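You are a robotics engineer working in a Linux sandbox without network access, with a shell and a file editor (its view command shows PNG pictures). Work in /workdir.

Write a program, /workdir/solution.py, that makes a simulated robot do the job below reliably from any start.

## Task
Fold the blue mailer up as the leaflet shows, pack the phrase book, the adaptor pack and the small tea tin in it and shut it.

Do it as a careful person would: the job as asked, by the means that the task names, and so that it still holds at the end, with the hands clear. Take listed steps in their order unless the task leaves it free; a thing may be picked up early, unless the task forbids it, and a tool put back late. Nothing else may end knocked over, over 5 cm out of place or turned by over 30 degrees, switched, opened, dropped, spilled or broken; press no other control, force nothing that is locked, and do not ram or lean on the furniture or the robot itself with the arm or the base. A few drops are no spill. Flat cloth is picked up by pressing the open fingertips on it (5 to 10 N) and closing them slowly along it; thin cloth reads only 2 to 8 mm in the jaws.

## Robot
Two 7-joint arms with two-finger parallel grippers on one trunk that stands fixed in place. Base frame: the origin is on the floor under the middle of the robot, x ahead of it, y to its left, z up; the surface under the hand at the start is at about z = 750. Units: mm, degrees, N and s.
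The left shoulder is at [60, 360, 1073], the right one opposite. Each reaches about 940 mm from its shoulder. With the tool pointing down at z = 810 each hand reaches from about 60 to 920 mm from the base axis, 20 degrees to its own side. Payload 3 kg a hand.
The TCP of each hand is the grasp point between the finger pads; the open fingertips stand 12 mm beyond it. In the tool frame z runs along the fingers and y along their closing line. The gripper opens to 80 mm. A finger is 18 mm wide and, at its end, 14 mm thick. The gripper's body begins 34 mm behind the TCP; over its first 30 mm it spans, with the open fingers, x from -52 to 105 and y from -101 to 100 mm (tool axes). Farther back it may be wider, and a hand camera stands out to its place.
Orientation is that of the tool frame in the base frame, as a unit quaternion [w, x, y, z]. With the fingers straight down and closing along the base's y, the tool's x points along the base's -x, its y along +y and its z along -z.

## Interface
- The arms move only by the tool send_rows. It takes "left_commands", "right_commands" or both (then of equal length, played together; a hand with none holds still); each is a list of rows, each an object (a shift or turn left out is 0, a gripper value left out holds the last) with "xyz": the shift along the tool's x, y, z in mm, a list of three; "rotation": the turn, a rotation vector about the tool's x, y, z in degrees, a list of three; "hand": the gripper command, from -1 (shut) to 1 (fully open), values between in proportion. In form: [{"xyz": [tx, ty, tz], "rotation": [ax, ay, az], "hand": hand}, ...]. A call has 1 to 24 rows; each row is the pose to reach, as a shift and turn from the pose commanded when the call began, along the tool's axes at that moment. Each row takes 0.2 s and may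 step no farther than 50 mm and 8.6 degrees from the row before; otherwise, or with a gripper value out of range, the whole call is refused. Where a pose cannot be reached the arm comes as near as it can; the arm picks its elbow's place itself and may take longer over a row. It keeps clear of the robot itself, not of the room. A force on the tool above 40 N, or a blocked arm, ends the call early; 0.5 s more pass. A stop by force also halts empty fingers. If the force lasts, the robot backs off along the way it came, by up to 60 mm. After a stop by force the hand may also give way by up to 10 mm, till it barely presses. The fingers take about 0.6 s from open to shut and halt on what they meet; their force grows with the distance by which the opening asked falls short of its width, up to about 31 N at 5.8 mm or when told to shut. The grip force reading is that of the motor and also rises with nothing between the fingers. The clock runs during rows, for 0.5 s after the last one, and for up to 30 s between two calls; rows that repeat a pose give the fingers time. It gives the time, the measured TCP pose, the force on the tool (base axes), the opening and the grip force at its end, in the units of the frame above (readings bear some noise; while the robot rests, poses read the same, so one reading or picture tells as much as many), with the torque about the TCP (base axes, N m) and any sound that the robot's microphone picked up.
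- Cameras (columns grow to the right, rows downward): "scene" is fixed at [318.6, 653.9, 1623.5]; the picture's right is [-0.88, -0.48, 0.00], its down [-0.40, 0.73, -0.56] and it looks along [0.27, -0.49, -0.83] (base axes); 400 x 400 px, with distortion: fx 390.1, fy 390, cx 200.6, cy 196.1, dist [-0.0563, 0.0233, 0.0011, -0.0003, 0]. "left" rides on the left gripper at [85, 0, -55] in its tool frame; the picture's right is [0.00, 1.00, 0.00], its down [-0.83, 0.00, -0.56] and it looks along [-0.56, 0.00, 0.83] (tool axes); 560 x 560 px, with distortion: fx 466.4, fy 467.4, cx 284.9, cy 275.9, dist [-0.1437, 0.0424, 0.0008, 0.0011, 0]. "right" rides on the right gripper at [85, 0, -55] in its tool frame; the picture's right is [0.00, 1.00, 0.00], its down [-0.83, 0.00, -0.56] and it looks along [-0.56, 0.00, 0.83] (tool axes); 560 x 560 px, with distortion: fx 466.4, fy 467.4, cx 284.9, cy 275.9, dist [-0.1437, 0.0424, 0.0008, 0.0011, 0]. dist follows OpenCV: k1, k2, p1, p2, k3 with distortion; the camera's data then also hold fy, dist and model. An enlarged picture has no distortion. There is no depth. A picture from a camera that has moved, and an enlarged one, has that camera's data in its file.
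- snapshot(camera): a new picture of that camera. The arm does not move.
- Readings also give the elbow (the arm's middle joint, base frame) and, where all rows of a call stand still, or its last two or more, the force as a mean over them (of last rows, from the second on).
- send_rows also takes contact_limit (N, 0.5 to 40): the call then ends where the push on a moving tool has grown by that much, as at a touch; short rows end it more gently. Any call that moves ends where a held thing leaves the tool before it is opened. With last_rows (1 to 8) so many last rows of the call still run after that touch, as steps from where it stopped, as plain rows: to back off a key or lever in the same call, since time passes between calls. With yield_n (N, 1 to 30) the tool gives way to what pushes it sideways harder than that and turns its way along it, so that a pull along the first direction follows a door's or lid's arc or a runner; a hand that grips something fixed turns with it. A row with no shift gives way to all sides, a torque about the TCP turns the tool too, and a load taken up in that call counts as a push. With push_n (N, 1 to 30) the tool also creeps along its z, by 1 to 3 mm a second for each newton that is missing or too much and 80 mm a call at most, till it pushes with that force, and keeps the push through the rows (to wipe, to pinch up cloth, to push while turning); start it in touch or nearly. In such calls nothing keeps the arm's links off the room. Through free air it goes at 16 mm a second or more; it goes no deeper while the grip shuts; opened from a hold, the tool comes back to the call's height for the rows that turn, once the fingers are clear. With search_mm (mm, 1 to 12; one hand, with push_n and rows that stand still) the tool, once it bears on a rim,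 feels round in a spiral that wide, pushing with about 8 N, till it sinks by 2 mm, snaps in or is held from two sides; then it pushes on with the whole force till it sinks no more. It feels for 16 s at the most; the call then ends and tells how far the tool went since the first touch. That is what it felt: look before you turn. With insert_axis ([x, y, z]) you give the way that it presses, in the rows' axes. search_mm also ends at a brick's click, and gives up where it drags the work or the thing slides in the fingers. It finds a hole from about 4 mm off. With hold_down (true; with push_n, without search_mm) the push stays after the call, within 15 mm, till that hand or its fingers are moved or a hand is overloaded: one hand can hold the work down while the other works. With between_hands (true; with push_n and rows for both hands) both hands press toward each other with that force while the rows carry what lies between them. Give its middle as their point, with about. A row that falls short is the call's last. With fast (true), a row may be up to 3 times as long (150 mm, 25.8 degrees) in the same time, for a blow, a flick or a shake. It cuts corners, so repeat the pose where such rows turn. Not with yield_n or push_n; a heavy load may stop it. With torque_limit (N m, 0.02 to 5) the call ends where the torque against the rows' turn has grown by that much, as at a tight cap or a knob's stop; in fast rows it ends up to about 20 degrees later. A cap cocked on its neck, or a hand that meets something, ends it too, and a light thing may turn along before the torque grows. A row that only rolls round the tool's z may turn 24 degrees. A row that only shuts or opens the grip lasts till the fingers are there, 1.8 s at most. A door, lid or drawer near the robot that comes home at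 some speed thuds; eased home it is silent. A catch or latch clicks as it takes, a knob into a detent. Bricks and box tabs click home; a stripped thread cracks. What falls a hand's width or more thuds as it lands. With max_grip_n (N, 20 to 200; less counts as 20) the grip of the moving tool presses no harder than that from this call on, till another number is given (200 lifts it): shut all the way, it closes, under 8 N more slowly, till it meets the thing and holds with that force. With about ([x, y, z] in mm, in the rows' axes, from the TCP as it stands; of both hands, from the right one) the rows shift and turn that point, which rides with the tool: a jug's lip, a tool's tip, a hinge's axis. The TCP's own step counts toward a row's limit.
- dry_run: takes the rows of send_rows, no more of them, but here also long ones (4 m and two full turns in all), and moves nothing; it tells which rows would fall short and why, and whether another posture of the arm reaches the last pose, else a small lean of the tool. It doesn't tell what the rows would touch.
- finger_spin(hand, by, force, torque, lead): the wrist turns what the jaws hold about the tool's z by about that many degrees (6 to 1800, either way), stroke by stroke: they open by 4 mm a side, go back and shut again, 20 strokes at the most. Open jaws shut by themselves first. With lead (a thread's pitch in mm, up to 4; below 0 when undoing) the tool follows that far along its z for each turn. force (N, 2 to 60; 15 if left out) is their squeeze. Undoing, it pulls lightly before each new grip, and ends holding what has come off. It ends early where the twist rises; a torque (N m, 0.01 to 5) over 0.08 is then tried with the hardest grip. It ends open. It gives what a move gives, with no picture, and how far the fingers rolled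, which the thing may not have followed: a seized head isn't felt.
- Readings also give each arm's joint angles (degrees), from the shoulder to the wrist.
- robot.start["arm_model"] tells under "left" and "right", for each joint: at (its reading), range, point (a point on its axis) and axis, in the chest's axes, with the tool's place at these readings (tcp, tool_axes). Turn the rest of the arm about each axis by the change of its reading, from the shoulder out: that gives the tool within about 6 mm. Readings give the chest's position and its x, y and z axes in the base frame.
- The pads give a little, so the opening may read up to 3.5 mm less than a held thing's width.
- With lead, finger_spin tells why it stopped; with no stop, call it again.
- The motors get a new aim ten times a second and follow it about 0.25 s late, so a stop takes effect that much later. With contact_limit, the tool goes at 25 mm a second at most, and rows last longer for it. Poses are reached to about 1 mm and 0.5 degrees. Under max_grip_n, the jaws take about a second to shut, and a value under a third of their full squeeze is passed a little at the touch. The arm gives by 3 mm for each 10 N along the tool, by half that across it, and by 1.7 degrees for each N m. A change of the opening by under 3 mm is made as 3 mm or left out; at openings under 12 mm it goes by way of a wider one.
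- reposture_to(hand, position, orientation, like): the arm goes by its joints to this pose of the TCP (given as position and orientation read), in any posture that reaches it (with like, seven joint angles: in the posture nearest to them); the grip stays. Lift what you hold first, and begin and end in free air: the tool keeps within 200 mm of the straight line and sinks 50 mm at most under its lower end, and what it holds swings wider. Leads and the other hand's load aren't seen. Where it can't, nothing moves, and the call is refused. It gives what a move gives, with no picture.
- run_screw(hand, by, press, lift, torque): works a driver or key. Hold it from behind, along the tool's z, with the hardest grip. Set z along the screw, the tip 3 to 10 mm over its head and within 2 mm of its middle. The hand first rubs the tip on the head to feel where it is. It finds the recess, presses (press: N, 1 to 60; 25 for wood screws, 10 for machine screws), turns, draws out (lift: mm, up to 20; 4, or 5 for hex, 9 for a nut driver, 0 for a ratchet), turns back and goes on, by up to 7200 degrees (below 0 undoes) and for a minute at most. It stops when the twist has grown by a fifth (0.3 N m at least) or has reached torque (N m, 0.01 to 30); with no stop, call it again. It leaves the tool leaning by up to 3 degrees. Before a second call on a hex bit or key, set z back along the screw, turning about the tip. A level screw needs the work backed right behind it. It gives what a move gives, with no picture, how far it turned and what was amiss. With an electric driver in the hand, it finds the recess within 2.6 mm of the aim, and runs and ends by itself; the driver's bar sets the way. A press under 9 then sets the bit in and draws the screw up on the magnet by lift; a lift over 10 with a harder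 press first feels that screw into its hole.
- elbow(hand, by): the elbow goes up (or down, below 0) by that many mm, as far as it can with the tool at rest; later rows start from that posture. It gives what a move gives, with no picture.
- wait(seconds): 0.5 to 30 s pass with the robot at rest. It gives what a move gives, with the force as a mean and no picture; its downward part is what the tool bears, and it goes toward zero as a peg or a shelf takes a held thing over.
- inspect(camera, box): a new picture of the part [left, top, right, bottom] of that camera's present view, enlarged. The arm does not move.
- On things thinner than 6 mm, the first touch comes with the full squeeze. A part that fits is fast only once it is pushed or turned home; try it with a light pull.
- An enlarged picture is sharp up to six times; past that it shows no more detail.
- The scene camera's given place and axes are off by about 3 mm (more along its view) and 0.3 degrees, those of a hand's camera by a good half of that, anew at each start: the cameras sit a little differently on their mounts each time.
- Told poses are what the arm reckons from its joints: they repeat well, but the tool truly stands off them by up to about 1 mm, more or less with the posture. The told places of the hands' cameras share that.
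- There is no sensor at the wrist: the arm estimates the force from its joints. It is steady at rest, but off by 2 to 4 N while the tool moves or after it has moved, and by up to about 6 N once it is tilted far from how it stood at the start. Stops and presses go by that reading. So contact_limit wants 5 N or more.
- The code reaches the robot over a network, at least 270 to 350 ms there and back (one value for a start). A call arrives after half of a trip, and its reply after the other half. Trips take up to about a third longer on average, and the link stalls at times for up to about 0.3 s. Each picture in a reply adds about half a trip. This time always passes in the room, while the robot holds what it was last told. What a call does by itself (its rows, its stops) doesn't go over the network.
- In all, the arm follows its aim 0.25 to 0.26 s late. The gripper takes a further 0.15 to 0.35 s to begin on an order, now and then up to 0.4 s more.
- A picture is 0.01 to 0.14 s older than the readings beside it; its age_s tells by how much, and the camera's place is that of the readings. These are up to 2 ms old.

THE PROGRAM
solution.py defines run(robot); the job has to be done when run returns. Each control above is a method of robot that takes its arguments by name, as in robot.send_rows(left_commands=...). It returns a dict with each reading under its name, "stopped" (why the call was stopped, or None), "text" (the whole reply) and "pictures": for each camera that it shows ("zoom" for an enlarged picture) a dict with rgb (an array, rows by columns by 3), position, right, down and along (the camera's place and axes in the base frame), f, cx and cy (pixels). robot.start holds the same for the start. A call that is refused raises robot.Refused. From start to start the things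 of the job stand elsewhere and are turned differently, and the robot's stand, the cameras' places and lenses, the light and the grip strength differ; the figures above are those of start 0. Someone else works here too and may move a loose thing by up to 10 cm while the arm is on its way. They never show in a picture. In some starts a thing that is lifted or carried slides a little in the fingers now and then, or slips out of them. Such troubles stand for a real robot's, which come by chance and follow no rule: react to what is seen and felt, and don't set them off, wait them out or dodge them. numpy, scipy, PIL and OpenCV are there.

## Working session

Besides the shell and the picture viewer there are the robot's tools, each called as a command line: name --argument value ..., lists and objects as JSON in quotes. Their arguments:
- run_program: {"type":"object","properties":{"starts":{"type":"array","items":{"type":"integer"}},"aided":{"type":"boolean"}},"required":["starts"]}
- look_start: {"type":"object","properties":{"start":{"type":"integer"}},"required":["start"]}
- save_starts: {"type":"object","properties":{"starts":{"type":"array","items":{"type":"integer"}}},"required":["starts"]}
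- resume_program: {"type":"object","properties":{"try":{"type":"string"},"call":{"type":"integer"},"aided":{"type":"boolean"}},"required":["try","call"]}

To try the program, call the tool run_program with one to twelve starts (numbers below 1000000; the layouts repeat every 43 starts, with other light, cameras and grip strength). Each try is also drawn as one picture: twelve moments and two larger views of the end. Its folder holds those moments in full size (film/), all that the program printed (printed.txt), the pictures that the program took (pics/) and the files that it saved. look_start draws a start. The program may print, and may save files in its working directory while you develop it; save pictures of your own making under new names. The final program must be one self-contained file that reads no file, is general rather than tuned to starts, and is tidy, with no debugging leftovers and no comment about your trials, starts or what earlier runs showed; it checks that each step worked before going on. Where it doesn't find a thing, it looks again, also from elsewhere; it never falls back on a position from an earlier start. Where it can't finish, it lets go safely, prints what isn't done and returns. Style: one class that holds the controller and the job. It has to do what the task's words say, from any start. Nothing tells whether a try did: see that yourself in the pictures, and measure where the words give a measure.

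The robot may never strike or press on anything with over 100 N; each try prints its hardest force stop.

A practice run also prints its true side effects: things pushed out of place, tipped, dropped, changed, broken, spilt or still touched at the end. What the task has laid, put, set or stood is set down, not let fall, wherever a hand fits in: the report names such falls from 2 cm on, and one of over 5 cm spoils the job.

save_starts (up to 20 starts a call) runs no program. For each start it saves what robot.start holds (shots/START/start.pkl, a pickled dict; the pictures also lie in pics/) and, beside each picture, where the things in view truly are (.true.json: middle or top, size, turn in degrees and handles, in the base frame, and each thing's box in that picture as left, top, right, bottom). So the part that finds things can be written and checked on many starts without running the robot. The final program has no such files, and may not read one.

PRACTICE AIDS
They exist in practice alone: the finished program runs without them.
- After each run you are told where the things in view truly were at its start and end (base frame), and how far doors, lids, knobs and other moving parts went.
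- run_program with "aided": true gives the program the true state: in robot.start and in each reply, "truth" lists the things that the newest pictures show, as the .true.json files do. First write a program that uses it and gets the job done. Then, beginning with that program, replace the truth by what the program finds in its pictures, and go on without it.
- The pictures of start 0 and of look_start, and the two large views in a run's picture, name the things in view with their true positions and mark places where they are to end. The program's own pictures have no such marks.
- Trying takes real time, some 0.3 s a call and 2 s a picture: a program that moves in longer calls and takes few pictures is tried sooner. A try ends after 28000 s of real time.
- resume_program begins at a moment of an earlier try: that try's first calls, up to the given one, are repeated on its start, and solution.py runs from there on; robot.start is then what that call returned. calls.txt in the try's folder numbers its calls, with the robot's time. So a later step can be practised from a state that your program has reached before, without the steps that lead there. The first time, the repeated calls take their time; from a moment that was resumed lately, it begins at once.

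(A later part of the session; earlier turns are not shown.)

```bash
cd /workdir; ls; wc -l tmp/*.py; cat tmp/lib.py
```

```text
pics
runs
shots
solution.py
start0
tmp
   54 tmp/dry.py
    8 tmp/e.py
   90 tmp/geo.py
   26 tmp/kin.py
   17 tmp/lay.py
  131 tmp/lib.py
   17 tmp/mos.py
   20 tmp/q.py
   10 tmp/sh.py
  110 tmp/st.py
   16 tmp/vis.py
  499 total
import numpy as np, pickle
from scipy.spatial.transform import Rotation as Rot
from PIL import Image

def quat(q): return Rot.from_quat([q[1],q[2],q[3],q[0]]).as_matrix()
DOWN=np.diag([-1.,1,-1])
def rz(a): return Rot.from_euler('z',a,degrees=True).as_matrix()
def ry(a): return Rot.from_euler('y',a,degrees=True).as_matrix()
def rx(a): return Rot.from_euler('x',a,degrees=True).as_matrix()
def rv(R): return Rot.from_matrix(R).as_rotvec(degrees=True)
def vr(v): return Rot.from_rotvec(v,degrees=True).as_matrix()
A=lambda *a: np.array(a,float)
sin=lambda a: np.sin(np.radians(a))
cos=lambda a: np.cos(np.radians(a))
class C:
    def __init__(s,robot):
        s.r=robot; s.last=robot.start; s.T={}
        s.P={}; s.sync('left'); s.sync('right'); s.n=0; s.only=None; s.log=[]; s.Q={}; s.dry=False; s.skip=()
        s.truth(robot.start)
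    def sync(s,h):
        s.P[h]=(np.array(s.last[h+'_position']),quat(s.last[h+'_orientation']),s.last[h+'_width'])
    def truth(s,r=None):
        for t in (r or s.last).get('truth') or []: s.T[t['name'].replace('blue mailer ','')]=t
        if 'blue mailer' in s.T:
            m=s.T['blue mailer']; s.o=A(m['centre'][0],m['centre'][1],750); s.M=rz(m['yaw'])
    def path(s,h,way,step=40,rstep=8):
        p0,R0,w0=s.P[h]; out=[]
        sg=1 if h=='left' else -1
        def az(p,R):
            v=np.cross(R[:,2],A(0,0,-1)); n=np.linalg.norm(v)
            x=vr(v/max(n,1e-9)*np.degrees(np.arctan2(n,-R[2,2])))@R[:,0]
            cut=np.degrees(np.arctan2(p[1]-sg*360,p[0]-60))-sg*45
            return (np.degrees(np.arctan2(x[1],x[0]))-cut)%360+cut
        a0,a1=az(p0,R0),az(*way[0][:2])
        if abs(a1-a0)>150:
            way=[(p0+(np.array(way[0][0])-p0)*f,rz(a0+(a1-a0)*f-180)@DOWN) for f in (1/3,2/3)]+list(way)
        for q in way:
            p,R=np.array(q[0],float),q[1]; w=q[2] if len(q)>2 and q[2] is not None else None; v=rv(R0.T@R)
            n=int(max(1,np.ceil(np.linalg.norm(p-p0)/step),np.ceil(np.linalg.norm(v)/rstep)))
            low=lambda f:min((p0+(p-p0)*f+R0@vr(v*f)@A(x,k*((w0 if w is None else w0+(w-w0)*f)/2+14.5),12))[2] for x in (-7,7) for k in (-1,1))-750
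            fs=[0]
            while fs[-1]<1-1e-9:
                f=fs[-1]; g=min(1,f+1/n); z=low(f)
                while low(g)<12 and z-low(g)>max(3,.6*(z-3)) and g-f>1e-3: g=f+(g-f)*.7
                fs.append(g)
            out+=[(p0+(p-p0)*f,R0@vr(v*f),None if w is None else w0+(w-w0)*f) for f in fs[1:]]
            p0,R0,w0=p,R,w0 if w is None else w
        return out
    def go(s,h,*way,w=None,step=40,rstep=8,tag='',soft=False,**kw):
        poses=s.path(h,way,step,rstep)
        while poses:
            ch,poses=poses[:24],poses[24:]
            pa,Ra,wa=s.P[h]; rows=[]
            for q,Q,v in ch:
                r=dict(xyz=list(Ra.T@(q-pa)),rotation=list(rv(Ra.T@Q)))
                v=w if w is not None else v
                if v is not None: r['hand']=float(np.clip(v/40-1,-1,1)); wa=v
                rows.append(r)
            s.last=s.r.send_rows(**{h+'_commands':rows},**kw)
            s.P[h]=(ch[-1][0],ch[-1][1],wa)
            if s.last['stopped']:
                print('STOP',s.last['stopped'][:100]); s.sync(h)
                if not soft: s.rep(h,'stop'); raise SystemExit
                break
            if 'short by' in s.last['text'] or 'out of reach' in s.last['text']: s.sync(h); s.rep(h,'SHORT'); raise SystemExit
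        if tag or s.last['stopped'] or 'short' in s.last['text']: s.rep(h,tag)
        return s.last
    def grip(s,h,w,tag='',n=1,**kw):
        return s.go(h,*[s.P[h][:2]]*n,w=w,tag=tag,**kw)
    def rep(s,h,tag=''):
        L=s.last; f=lambda v:','.join('%.1f'%x for x in v); g=lambda v:','.join('%.0f'%x for x in v)
        o='right' if h=='left' else 'left'
        p=np.array(L[h+'_position']); R=quat(L[h+'_orientation'])
        e=p-s.P[h][0]
        T={t['name'].replace('blue mailer ',''):t for t in L.get('truth') or []}
        m=T.get('blue mailer'); oF=s.M.T@np.array(L[o+'_wrist_force'])
        s.Q=getattr(s,'Q',{}); s.Q.update({''.join(w[0] for w in k.split()):t['now'] for k,t in T.items() if 'now' in t})
        if m:
            Mm=rz(m['yaw']); om=A(m['centre'][0],m['centre'][1],750)
            s.log.append((tag,dict(s.Q),[(Mm.T@(np.array(L[k+'_position'])-om),Mm.T@quat(L[k+'_orientation']),L[k+'_width']) for k in ('left','right')])); pickle.dump(s.log,open('log.pkl','wb'))
        print(f"{tag} {h[0]}",'e',g(s.M.T@e),'r',g(s.M.T@rv(R@s.P[h][1].T)),'F',g(s.M.T@np.array(L[h+'_wrist_force'])),'w%.1f g%.0f'%(L[h+'_width'],L[h+'_grasp_force']),*(('oF',g(oF)) if np.linalg.norm(oF)>3 else ()),*[l[:150] for l in L['text'].split('\n') if 'sound' in l or 'short' in l or 'heard' in l],
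          '|',*((g(s.M.T@(np.array(m['centre'])-s.o)),'%.0f'%m['yaw'],m['tilt']) if m else ()),' '.join(f"{''.join(w[0] for w in k.split())}={t['now']:.0f}" for k,t in sorted(T.items()) if abs(t.get('now',0))>1.5 and (s.only is None or ''.join(w[0] for w in k.split()) in s.only)))
    def press(s,h,n,rows=3,hold=True):
        s.last=s.r.send_rows(**{h+'_commands':[{}]*rows},push_n=n,hold_down=hold); s.sync(h); s.rep(h,'press')
    def wait(s,h,t=.5,tag='wait'):
        s.last=s.r.wait(seconds=t); s.rep(h,tag)
    def keep(s,name,pic):
        Image.fromarray(pic['rgb']).save(name+'.png'); pickle.dump(pic,open(name+'.pkl','wb'))
    def snap(s,cam,name=None):
        r=s.r.snapshot(camera=cam); s.truth(r); s.last={**s.last,'truth':r['truth']}
        if name: s.keep(name,r['pictures'][cam])
        return r
    def over(s,h,name=None,y=40):
        R=s.tool(-90)@ry(-34).T
        R=ry(34)@DOWN
        s.go(h,(s.W(0,y,340)+A(20,0,0),R),w=80)
        r=s.snap(h,name); print('joints seen',sum('now' in t for t in r['truth']))
    def pt(s,h,pt):
        L=s.last; s.truth(); m=s.T['blue mailer']
        return np.round(rz(m['yaw']).T@(np.array(L[h+'_position'])+quat(L[h+'_orientation'])@A(*pt)-A(m['centre'][0],m['centre'][1],750)),1)
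    def W(s,x,y,z): return s.o+s.M@A(x,y,z)
    def tool(s,cam,lean=0,side=0):
        """orientation in mailer frame: cam = azimuth of camera side; lean>0 leans toward the camera"""
        return s.M@rz(cam)@ry(lean)@rx(side)@np.diag([1.,-1,-1])
    def at(s,x,y,z,R,pt=(0,0,12),w=None):
        return (s.W(x,y,z)-R@A(*pt),R,w)
    def ang(s,n):
        for t in s.last.get('truth') or []:
            if t['name']=='blue mailer '+n: return t['now']
    def drag(s,h,X,Y,yaw,N=7,cam=90,y=20,lean=15):
        s.truth(); T=lambda: s.tool(cam,lean); z=2.5+8*sin(lean)
        s.go(h,s.at(0,y,60,T()),s.at(0,y,16,T()),w=80); s.go(h,s.at(0,y,z-N/2.1,T()),step=4,tag='dragpress')
        o0=s.o.copy(); y0=np.degrees(np.arctan2(s.M[1,0],s.M[0,0])); way=[]
        n=int(max(np.linalg.norm(A(X,Y,750)-o0)/10,abs(yaw-y0)/4))+1
        for f in np.linspace(0,1,n+1)[1:]:
            s.o=o0+(A(X,Y,750)-o0)*f; s.M=rz(y0+(yaw-y0)*f); way.append(s.at(0,y,z-N/2.1,T()))
        s.go(h,*way,tag='drag'); s.go(h,s.at(0,y,30,T()),tag='dragged'); s.truth()
    def free(s,h,d=(0,0,40)):
        p,R,w=s.P[h]; s.go(h,(p+s.M@A(*d),R)); s.sync(h)
    def hold(s,h,x,y,R,N=20,top=80,w=30,only=False):
        pt=min([(5,k*(w/2+14.5),8) for k in (1,-1)],key=lambda p:(R@A(*p))[2]); H=lambda z:s.at(x,y,z+6.9 if z>0 or not s.dry else 7,R,pt)
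        s.go(h,H(top),H(12),w=w); f0=s.last[h+'_wrist_force'][2]
        if only: return
        s.go(h,H(3),H(-1),H(-3),H(-5),step=6)
        d=s.last[h+'_position'][2]-s.P[h][0][2]; k=np.clip((s.last[h+'_wrist_force'][2]-f0)/max(d,.1),1.8,3.5)
        s.go(h,H(-5+d-N/k),step=3,tag='hold')
    def see(s,h,tag='see',cams=('scene',)):
        for cam in cams: s.last={**s.last,'truth':s.r.snapshot(camera=cam)['truth']}; s.rep(h,tag)
    def expect(s,skip=None,**q):
        if s.dry: s.Q.update(q)
        if skip is not None: s.skip=skip.split()
```

```bash
cd /workdir; cat tmp/st.py; cat tmp/e.py; cat tmp/geo.py; cat tmp/dry.py
```

```text
def front(c):
    h='right'; g='left'; X=-10
    Rl=c.tool(180,0,1.5); F=(0,46.5,12)
    c.hold(g,X-15,12,c.tool(90,22,10),only=True); c.go(h,c.at(X-15,-122,80,Rl,F),c.at(X-15,-122,15,Rl,F),w=64)
    c.hold(g,X-15,12,c.tool(90,22,10),top=12); c.truth(); c.snap('scene')
    c.go(h,c.at(X-15,-120,.6,Rl,F),step=4); d=6
    c.go(h,c.at(X-15,-113.5+d,.6,Rl,F),step=3,tag='push')
    arc=lambda a,r=57-d: c.at(X-15,-56.5-r*cos(a),.6+r*sin(a)+min(a/10,1)*1.5,Rl,F)
    c.go(h,*[arc(b) for b in np.linspace(0,60,16)[1:]],tag='a60'); c.wait(h,1)
    p,R,w=c.P[h]; c.go(h,(p+c.M@A(0,-10,10),R),(p+c.M@A(0,-40,20),R),tag='off'); c.truth(); c.expect(fw=28,skip='fw')
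    R=c.tool(-90,22,0); u=R[:,2]
    def push(a):
        r=57 if a<68 else 43
        p,_,_=c.at(45,-56.5-r*cos(a)-1.5*sin(a),1.45+r*sin(a)-1.5*cos(a),R,(-8.5,0,np.interp(a,(68,135),(9,11))))
        return (p+u*(min(12,(p+R@A(9,0,12))[2]-753) if a<68 else 0),R)
    c.go(h,(push(22)[0]+c.M@A(0,-15,25),R),(push(22)[0]+c.M@A(0,-10,0),R),w=0)
    for a0,a1 in ((22,45),(50,90),(95,137)): c.go(h,*[push(b) for b in np.linspace(a0,a1,7)],tag='p%d'%a1)
    c.wait(h,4)
    c.go(h,*[push(b) for b in np.linspace(130,70,5)],c.at(45,-120,100,R),tag='rel'); c.expect(fw=81,skip='')
    c.go(g,c.at(X,12,80,c.tool(90,22,10)),c.at(0,200,200,c.tool(180)))
D=lambda a:A(cos(a),sin(a))
def back1(c):
    h='left'; g='right'; c.truth()
    Rl=c.tool(180,0,-1.5); F=(0,-14.5,12)
    c.go(h,c.at(0,288,80,Rl,F),c.at(0,288,15,Rl,F),w=0)
    c.hold(g,0,-5,c.tool(-90,10,10),top=110,N=22); c.truth()
    c.go(h,c.at(0,286,.6,Rl,F),step=4); d=5
    c.go(h,c.at(0,278-d,.6,Rl,F),step=3,tag='push')
    def arc(l):
        b=min(l*.5,4); t=min(l*.37,9)
        v=59*D(b)+109.5*D(b+l)+53*D(b+l+t); v*=1-d/np.linalg.norm(v)
        return c.at(0,56.5+v[0],.6+v[1],Rl,F)
    c.go(h,*[arc(b) for b in np.linspace(0,42,20)[1:]],tag='l42'); c.wait(h,1)
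    c.go(h,*[arc(b) for b in (36,30,24,18)],c.at(0,310,70,Rl,F),tag='off'); c.see(h); c.expect(l=19)
def back2(c):
    h='left'; c.truth(); l=c.Q['l']; B=A(56.5,1.45); c.expect(skip='tf')
    def grip(P,t,r=40,w=None):
        v=P+r*D(t); return c.at(0,v[0],v[1],c.tool(180,0,90-t),(0,0,0),w)
    P=B+59*D(0)+109.5*D(l); E=P+53*D(l+1); e=45
    c.go(h,grip(E,e,45),w=36); c.go(h,grip(E+4*D(e+90),e,-14),step=15,tag='fork')
    c.grip(h,0,'pinch',max_grip_n=200)
    taut=lambda a,t: grip(B+168*D(a),t)
    c.go(h,taut(14,45),taut(30,30),taut(45,32),step=12,tag='r45'); c.expect(bw=70,l=22,tf=-35)
    c.go(h,taut(55,38),taut(65,45),taut(75,52),taut(87,58),step=15,tag='r87'); c.wait(h,2); c.expect(bw=37,l=20,tf=-10)
    c.go(h,taut(75,52),taut(65,48),taut(55,45),step=20,tag='ret'); c.grip(h,24,'open')
    p,R,w=c.P[h]; c.go(h,(p-50*R[:,2],R),tag='out'); c.see(h)
def back3(c):
    h='left'; g='right'; c.truth(); B=A(56.5,1.45); R=c.tool(90,35); F=(-8.5,0,11); c.expect(skip='tf l llw rlw')
    at=lambda v:c.at(0,v[0],v[1],R,F)
    wall=lambda b:at(B+59*D(b)+1.45*D(b-90)-10*D(max(b,55)))
    c.go(h,at((300,150)),at((270,35)),w=0)
    c.hold(g,0,-5,c.tool(-90,10,10),top=12,only=True); c.hold(g,0,-33,c.tool(-90,10,10),top=12,N=24); c.truth()
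    b0=c.Q['bw']; c.go(h,at((125,26)),wall(b0-2),step=15,tag='under')
    for a0,a1 in ((b0,70),(75,100),(105,120),(124,138)): c.expect(bw=a1,l=98-a1); c.go(h,*[wall(b) for b in np.linspace(a0,a1,6)],tag='b%d'%a1)
    c.wait(h,4); c.expect(bw=78,l=-15)
    c.go(h,*[wall(b) for b in (125,110,95,80)],at((110,45)),at((200,45)),step=20,tag='ret'); c.see(h)
def clamp(c,g,x,b=88,N=4):
    """pinch the front wall at x, stand it at b, bear down"""
    c.truth(); f=c.Q['fw']; s=np.sign(x); c.expect(skip='fw')
    def P(a,r=46,dz=0): return c.at(x,-56.5-r*cos(a),1.45+r*sin(a)+dz,c.tool(90-90*s,0,s*(90-a)),(0,0,0))
    c.go(g,P(f,130),w=30); c.go(g,P(f),step=20); c.grip(g,0,'clamp',max_grip_n=200)
    c.cl=lambda dz=0:P(b,46,dz); c.go(g,c.cl(),step=3); c.expect(fw=b)
def turn(c,g,X,Y,yaw):
    o0=c.o.copy(); y0=np.degrees(np.arctan2(c.M[1,0],c.M[0,0])); way=[]
    for f in np.linspace(0,1,17)[1:]:
        c.o=o0+(A(X,Y,750)-o0)*f; c.M=rz(y0+(yaw-y0)*f); way.append(c.cl(.5))
    if c.dry: c.T.clear(); sk=c.skip; c.skip=list(c.Q)+'floor tf l bw fw'.split()+[a+b for a in 'lr' for b in 'fe be ow wt iw lw'.split()]
    c.go(g,*way,tag='turn')
    if c.dry: c.skip=sk
    c.go(g,c.cl(-4),step=2,tag='bear')
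def ear(c,h,s,k,top=134):
    c.truth(); nm='lr'[s>0]+'fb'[k>0]+'e'; b=c.Q['bw' if k>0 else 'fw']; c.expect(skip='fw')
    ur=A(0,k*cos(b),sin(b)); n=A(0,-k*sin(b),cos(b)); X=A(s,0,0)
    def P(e,up=0):
        R=c.tool(-90,np.interp(e,(0,70),(22,0)) if k>0 else 0,-s*np.interp(e,(0,90),(15,0)) if k>0 else 0)
        ue=X*cos(e)+n*sin(e); ne=n*cos(e)-X*sin(e); v=(c.M.T@R).T@ne
        p=A(s*90,k*56.5,1.45)+28*ur+38*ue-ne*(1.45+np.abs(v)@A(8,14.5,4))+A(0,0,up)
        return c.at(*p,R,(0,0,8))
    e0=-22 if k>0 else -16
    c.go(h,P(e0,90) if k<0 else (P(e0)[0]+c.M@A(s*70,0,50),P(e0)[1]),w=0); c.go(h,P(e0),step=20,tag='by'); c.expect(skip='fw '+nm)
    c.go(h,*[P(e) for e in np.linspace(e0,top,17)[1:]],tag=nm); c.wait(h,2.5,''); c.expect(**{nm:78})
    c.go(h,*[P(e) for e in np.linspace(top,65,6)[1:]],P(65,70),tag='rel'); c.expect(skip='fw')
def side1(c,h,s):
    c.truth(); R=c.tool(-90,0,-s*1.5); F=(0,s*14.5,12); n='lr'[s>0]; c.expect(skip='fw '+n+'iw')
    c.go(h,c.at(s*225,0,70,R,F),c.at(s*225,0,15,R,F),w=0); c.go(h,c.at(s*223,0,.6,R,F),step=4); d=4
    c.go(h,c.at(s*(215-d),0,.6,R,F),step=3,tag='push')
    def arc(p):
        b=min(p*.4,8); v=59*D(b)+7*D(b+p/2)+56*D(b+p); v*=1-d/np.linalg.norm(v)
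        return c.at(s*(93+v[0]),0,.6+v[1],R,F)
    c.go(h,*[arc(p) for p in np.linspace(0,30,9)[1:]],tag='p30'); c.go(h,*[arc(p) for p in np.linspace(30,70,9)[1:]],tag='p70'); c.wait(h,1,'')
    c.go(h,arc(55),arc(40),arc(25),c.at(s*240,0,45,R,F),tag='off'); c.expect(**{n+'wt':10,n+'iw':10})
def side2(c,h,s):
    c.truth(); n='lr'[s>0]; q=lambda k:c.Q.get(n+k,0); c.expect(skip='fw '+' '.join(n+k for k in ('ow','wt','iw')))
    def I(v,t,w): return c.at(s*v[0],0,v[1],c.tool(-90,0,-s*t),(0,s*(w/2+14.5),12),w)
    def O(v,t,w): return c.at(s*v[0],0,v[1],c.tool(-90,0,-s*t),(0,-s*w/2,12),w)
    def P(b,p,t,w,r=44):
        K=A(93,1.45)+59*D(b)+7*D(b+p/2); v=K+56*D(b+p)+1.45*D(b+p-90)-(56-r)*D(max(b+p,90-t)); v[1]=max(v[1],3+(29+w)*sin(t))
        return I(v,t,w)
    b0,p0=q('ow'),q('wt')+q('iw'); a=P(b0,p0,15,0)
    c.go(h,(a[0]+c.M@A(s*14,0,15),a[1],0),(a[0]+c.M@A(s*14,0,0),a[1],0),a,step=10,tag='under')
    c.go(h,*[P(b,np.interp(b,(b0,40),(p0,45)),15,0) for b in np.linspace(b0,50,8)[1:]],tag='o50')
    c.go(h,*[P(b,45,15,w) for b,w in zip(np.linspace(50,90,7)[1:],(0,10,20,30,40,45))],tag='o90')
    c.go(h,*[P(90,p,15,45,40) for p in (55,65,75,85)],tag='p85')
    c.go(h,O((99,48),15,38),O((96,42),15,34),step=5,tag='over')
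    c.go(h,O((95,30),10,30),O((95,21),5,26),step=5,tag='down')
    c.go(h,O((95,20),0,18),O((95,20),0,12),step=5,tag='close'); c.go(h,c.at(s*89.7,0,20,c.tool(-90)),w=0); c.grip(h,0,'click',n=3)
    c.grip(h,24,'open'); c.go(h,c.at(s*89.7,0,100,c.tool(-90)),tag='up'); c.expect(skip='fw',**{n+'ow':90,n+'wt':90,n+'iw':90})
def park(c,h):
    p,R,w=c.P[h]; sg=1 if h=='left' else -1
    c.go(h,(A(p[0],p[1],max(p[2],900)),R),(A(400,c.o[1]+sg*260,930),DOWN))
def run(robot):
    c=C(robot); c.expect(fw=78,bw=72,l=-13,tf=-14); c.see('left')
    if c.dry: c.go('right',c.at(0,-33,90,c.tool(-90)),tag='x'); c.go('left',c.at(0,200,45,c.tool(90,35)),tag='x')
    c.sync('right'); c.free('right',(0,0,90)); park(c,'right')
    c.go('left',c.at(0,290,45,c.tool(90,35)),c.at(0,280,250,c.tool(135)),c.at(-40,-60,250,c.tool(180)))
    clamp(c,'left',-40); turn(c,'left',440,200,-90); c.see('left')
    c.only='fw bw l rfe rbe row rwt riw'.split()
    ear(c,'right',1,-1); ear(c,'right',1,1); side1(c,'right',1); side2(c,'right',1)
import numpy as np, cv2
from scipy.spatial.transform import Rotation as Rot
T=2.9
def mir(P): return [(-x,y) for x,y in P][::-1]
def sym(P): return P+mir(P)
PAN={'floor':(None,None,None,sym([(93,-56.5),(93,56.5)])),
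 'fw':('floor',(0,-56.5),(-1,0),sym([(90,-113.5),(90,-56.5)])),
 'bw':('floor',(0,56.5),(1,0),sym([(90,56.5),(90,115.5)])),
 'l':('bw',(0,115.5),(1,0),sym([(83,115.5),(83,225)])),
 'tf':('l',(0,225),(1,0),sym([(77.5,225),(77.5,258),(75,268),(68,275),(58,278)]))}
for s,n in ((1,'r'),(-1,'l')):
    m=lambda P:[(s*x,y) for x,y in P]
    ax=(0,-s)
    ear=[(90,59),(138.5,59),(142.5,63),(142.5,97),(118,110),(90,110)]
    PAN[n+'fe']=('fw',(s*90,0),ax,m([(x,-y) for x,y in ear]))
    PAN[n+'be']=('bw',(s*90,0),ax,m(ear))
    PAN[n+'ow']=('floor',(s*93,0),ax,m([(93,-56.5),(152,-56.5),(152,56.5),(93,56.5)]))
    PAN[n+'wt']=(n+'ow',(s*152,0),ax,m([(152,-55),(159,-55),(159,55),(152,55)]))
    PAN[n+'iw']=(n+'wt',(s*159,0),ax,m([(159,-53.5),(215,-50.5),(215,50.5),(159,53.5)]))
    PAN[n+'lw']=('l',(s*82,0),ax,m([(82,119),(100,125),(110,134),(131.5,164),(131.5,201),(82,219)]))
def frames(q):
    F={'floor':(np.eye(3),np.zeros(3))}
    for n,(par,hp,ax,_) in PAN.items():
        if par is None: continue
        r=Rot.from_rotvec(np.radians(q.get(n,0))*np.array([*ax,0.])).as_matrix(); h=np.array([*hp,T/2])
        R,t=F[par]; F[n]=(R@r,R@(h-r@h)+t)
    return F
def polys(q):
    F=frames(q)
    return {n:np.c_[np.array(PAN[n][3],float),np.full(len(PAN[n][3]),T/2)]@F[n][0].T+F[n][1] for n in PAN}
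SAMP={}
for n,v in PAN.items():
    P=np.array(v[3],np.float32); g=np.stack(np.meshgrid(np.arange(P[:,0].min(),P[:,0].max(),4),np.arange(P[:,1].min(),P[:,1].max(),4)),-1).reshape(-1,2)
    g=g[[cv2.pointPolygonTest(P,(float(x),float(y)),False)>0 for x,y in g]]
    e=np.concatenate([np.linspace(a,b,int(np.linalg.norm(a-b)/1.5)+2) for a,b in zip(P,np.roll(P,1,0))])
    g=np.r_[g,e]; SAMP[n]=np.c_[g,np.full(len(g),T/2)]
def boxes(w):
    B={'body':((-19,-101,-110),(19,101,-34)),'block':((-52,-17,-80),(-19,17,-45)),'cam':((70,-17,-80),(108,17,-48)),'wrist':((-42,-42,-260),(42,42,-110))}
    for s,n in ((1,'+'),(-1,'-')):
        for nm,t,z0,z1 in (('tip',14.5,-6,12),('mid',20,-14,-6),('up',25,-34,-14)):
            a,b=sorted((s*w/2,s*(w/2+t))); B[nm+n]=((-9,a,z0),(9,b,z1))
    return {k:(np.array(a,float),np.array(b,float)) for k,(a,b) in B.items()}
def sd(P,a,b):
    d=np.maximum(a-P,P-b); return np.linalg.norm(np.maximum(d,0),axis=1)+np.minimum(d.max(1),0)
def corners(a,b): return np.array([[(a,b)[i>>k&1][k] for k in range(3)] for i in range(8)])
def surf(a,b,n=7):
    g=np.stack(np.meshgrid(*[np.linspace(a[k],b[k],max(2,int((b[k]-a[k])/n))) for k in range(3)]),-1).reshape(-1,3)
    return g[((g==a)|(g==b)).any(1)]
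def clear(q,hands,lim=12):
    """hands: list of (p,R,w) in the mailer frame; returns {(hand,part,other):distance} under lim"""
    F=frames(q); out={}
    for i,(p,R,w) in enumerate(hands):
        B=boxes(w)
        for n in PAN:
            P=(SAMP[n]@F[n][0].T+F[n][1]-p)@R
            for k,(a,b) in B.items():
                d=sd(P,a,b).min()-T/2
                if d<lim: out[i,k,n]=d
        for k,(a,b) in B.items():
            d=(corners(a,b)@R.T+p)[:,2].min()
            if d<lim: out[i,k,'table']=d
        if i==0 and len(hands)>1:
            p2,R2,w2=hands[1]
            for k2,(a2,b2) in boxes(w2).items():
                P=(surf(a2,b2)@R2.T+p2-p)@R
                for k,(a,b) in B.items():
                    d=sd(P,a,b).min()
                    if d<lim: out[i,k,'o.'+k2]=d
    return out
def worst(states,lim=10):
    W={}
    for j,(q,hands) in enumerate(states):
        for k,d in clear(q,hands,lim).items():
            if k not in W or d<W[k][0]: W[k]=(d,j)
    return ' '.join(f'{k[0]}{k[1]}/{k[2]}:{d:.0f}@{j}' for k,(d,j) in sorted(W.items()))
def draw(q,hands,az=-60,el=25,S=400,sc=.9,c=(0,20,80)):
    a,e=np.radians([az,el]); v=np.array([np.cos(a)*np.cos(e),np.sin(a)*np.cos(e),np.sin(e)]); r=np.cross([0,0,1],v); r/=np.linalg.norm(r); u=np.cross(v,r)
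    faces=[(P,(200,120,60) if n[-1] not in 'e' else (90,170,200)) for n,P in polys(q).items()]
    for i,(p,R,w) in enumerate(hands):
        for k,(a_,b_) in boxes(w).items():
            C=corners(a_,b_)@R.T+p
            for f in ((0,1,3,2),(4,5,7,6),(0,1,5,4),(2,3,7,6),(0,2,6,4),(1,3,7,5)): faces.append((C[list(f)],((120,200,120),(130,130,230))[i]))
    im=np.full((S,S,3),255,np.uint8); zb=np.full((S,S),-1e9); Y,X=np.mgrid[:S,:S]
    for P,col in faces:
        P=P-np.array(c); uv=np.c_[P@r*sc+S/2,S/2-P@u*sc]; d=P@v
        n=np.cross(P[1]-P[0],P[2]-P[0]); n/=np.linalg.norm(n)+1e-9
        m=np.zeros((S,S),np.uint8); pts=[np.round(uv*8).astype(np.int32)]; cv2.fillPoly(m,pts,1,shift=3); cv2.polylines(m,pts,True,2,1,shift=3)
        k=np.linalg.lstsq(np.c_[uv,np.ones(len(uv))],d,rcond=None)[0]; z=np.clip(k[0]*X+k[1]*Y+k[2],d.min(),d.max())+(m==2)*.7
        ok=(m>0)&(z>zb); zb[ok]=z[ok]; im[ok]=np.array(col)*(.6+.4*abs(n@np.array([.3,-.4,.86]))); im[ok&(m==2)]=0
    return im
"""offline check of tmp/e.py: clearances (hand-hand, table, panels as set in c.Q by c.expect) and reach"""
import sys,pickle,io,contextlib; sys.path.insert(0,'/workdir/tmp')
import numpy as np, geo, kin
from scipy.spatial.transform import Rotation as Rot
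kw={a.split('=')[0]:eval(a.split('=',1)[1]) for a in sys.argv[1:]}
X,Y,YAW=kw.get('at',(440,190,0))
G={}; exec(open('/workdir/solution.py').read(),G)
st=pickle.load(open('/workdir/shots/18/start.pkl','rb'))
def seg(a,b,c,d):
    t=np.linspace(0,1,12)[:,None]; return np.linalg.norm((a+(b-a)*t)[:,None]-(c+(d-c)*t)[None],axis=2).min()
class Fake:
    Refused=Exception
    def __init__(s):
        s.arm={h:kin.Arm(st,h) for h in ('left','right')}; s.q={h:s.arm[h].q0.copy() for h in s.arm}
        s.P={h:[np.array(st[h+'_position']),G['quat'](st[h+'_orientation']),80.] for h in s.arm}; s.start=s.rd(); s.W={}; s.c=None; s.t=0; s.ims=[]
    def rd(s):
        L={'stopped':None,'text':'','pictures':{},'truth':[] if hasattr(s,'start') else [dict(name='blue mailer',centre=[X,Y,751],yaw=YAW,tilt=0)]}
        for h,(p,R,w) in s.P.items():
            x,y,z,q=Rot.from_matrix(R).as_quat(); L.update({h+'_position':list(p),h+'_orientation':[q,x,y,z],h+'_width':w,h+'_wrist_force':[0,0,0],h+'_grasp_force':0})
        return L
    def note(s,k,v,j):
        if k not in s.W or v<s.W[k][0]: s.W[k]=(v,j)
    def send_rows(s,left_commands=None,right_commands=None,**k):
        rows={h:r for h,r in (('left',left_commands),('right',right_commands)) if r}; P0={h:list(s.P[h]) for h in rows}; c=s.c
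        n=len(next(iter(rows.values()))); s.t+=.85+.2*n
        for j in range(n):
            for h,r in rows.items():
                p,R,w=P0[h]; r=r[j]; s.P[h]=[p+R@np.array(r.get('xyz',(0,0,0.))),R@G['vr'](r.get('rotation',(0,0,0.))),(r['hand']+1)*40 if 'hand' in r else s.P[h][2]]
                s.q[h],e=s.arm[h].ik(*s.P[h][:2],s.q[h],it=25); lim=s.arm[h].lim; m=np.degrees(np.minimum(s.q[h]-lim[:,0],lim[:,1]-s.q[h]))
                if e>2: s.note(h[0]+'REACH',-e,j)
                if m.min()<4: s.note(h[0]+'J%d'%(m.argmin()+1),m.min(),j)
            J={h:s.arm[h].fk(s.q[h])[2] for h in s.arm}
            ch={h:[J[h][3],J[h][5],s.P[h][0]-s.P[h][1][:,2]*110] for h in s.arm}
            d=min(seg(*ch['left'][a:a+2],*ch['right'][b:b+2]) for a in (0,1) for b in (0,1))
            if d<125: s.note('arms',d,j)
            H=[(c.M.T@(p-c.o),c.M.T@R,w) for p,R,w in s.P.values()]
            for k_,d in geo.clear(c.Q,H,kw.get('lim',8)).items():
                if k_[1][:3]=='tip' and k_[2][:2]!='o.' and not kw.get('tips'): continue
                if k_[2] in c.skip or ('lr'[k_[0]] not in [h[0] for h in rows] and k_[2][:2]!='o.' and not kw.get('both',1)): continue
                s.note('lr'[k_[0]]+'.'+k_[1]+'/'+k_[2],d,j)
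        s.H=H
        return s.rd()
    def wait(s,seconds): s.t+=seconds+.35; return s.rd()
    def snapshot(s,camera): return s.rd()
F=Fake(); C=G['C']; init=C.__init__
def ini(s,r): init(s,r); F.c=s; s.dry=True
def rep(s,h,tag=''):
    if F.W: sys.stderr.write(tag+': '+' '.join(f'{k}:{v:.0f}@{j}' for k,(v,j) in sorted(F.W.items()))+'\n')
    F.W={}
    if tag in kw.get('draw',()): F.ims.append(geo.draw(s.Q,F.H,**kw.get('view',{})))
C.__init__=ini; C.rep=rep
with contextlib.redirect_stdout(io.StringIO()): G['run'](F)
rep(F.c,'','end'); print('time %.0f'%F.t)
if F.ims: geo.cv2.imwrite('/workdir/tmp/o.png',np.hstack(F.ims))
```

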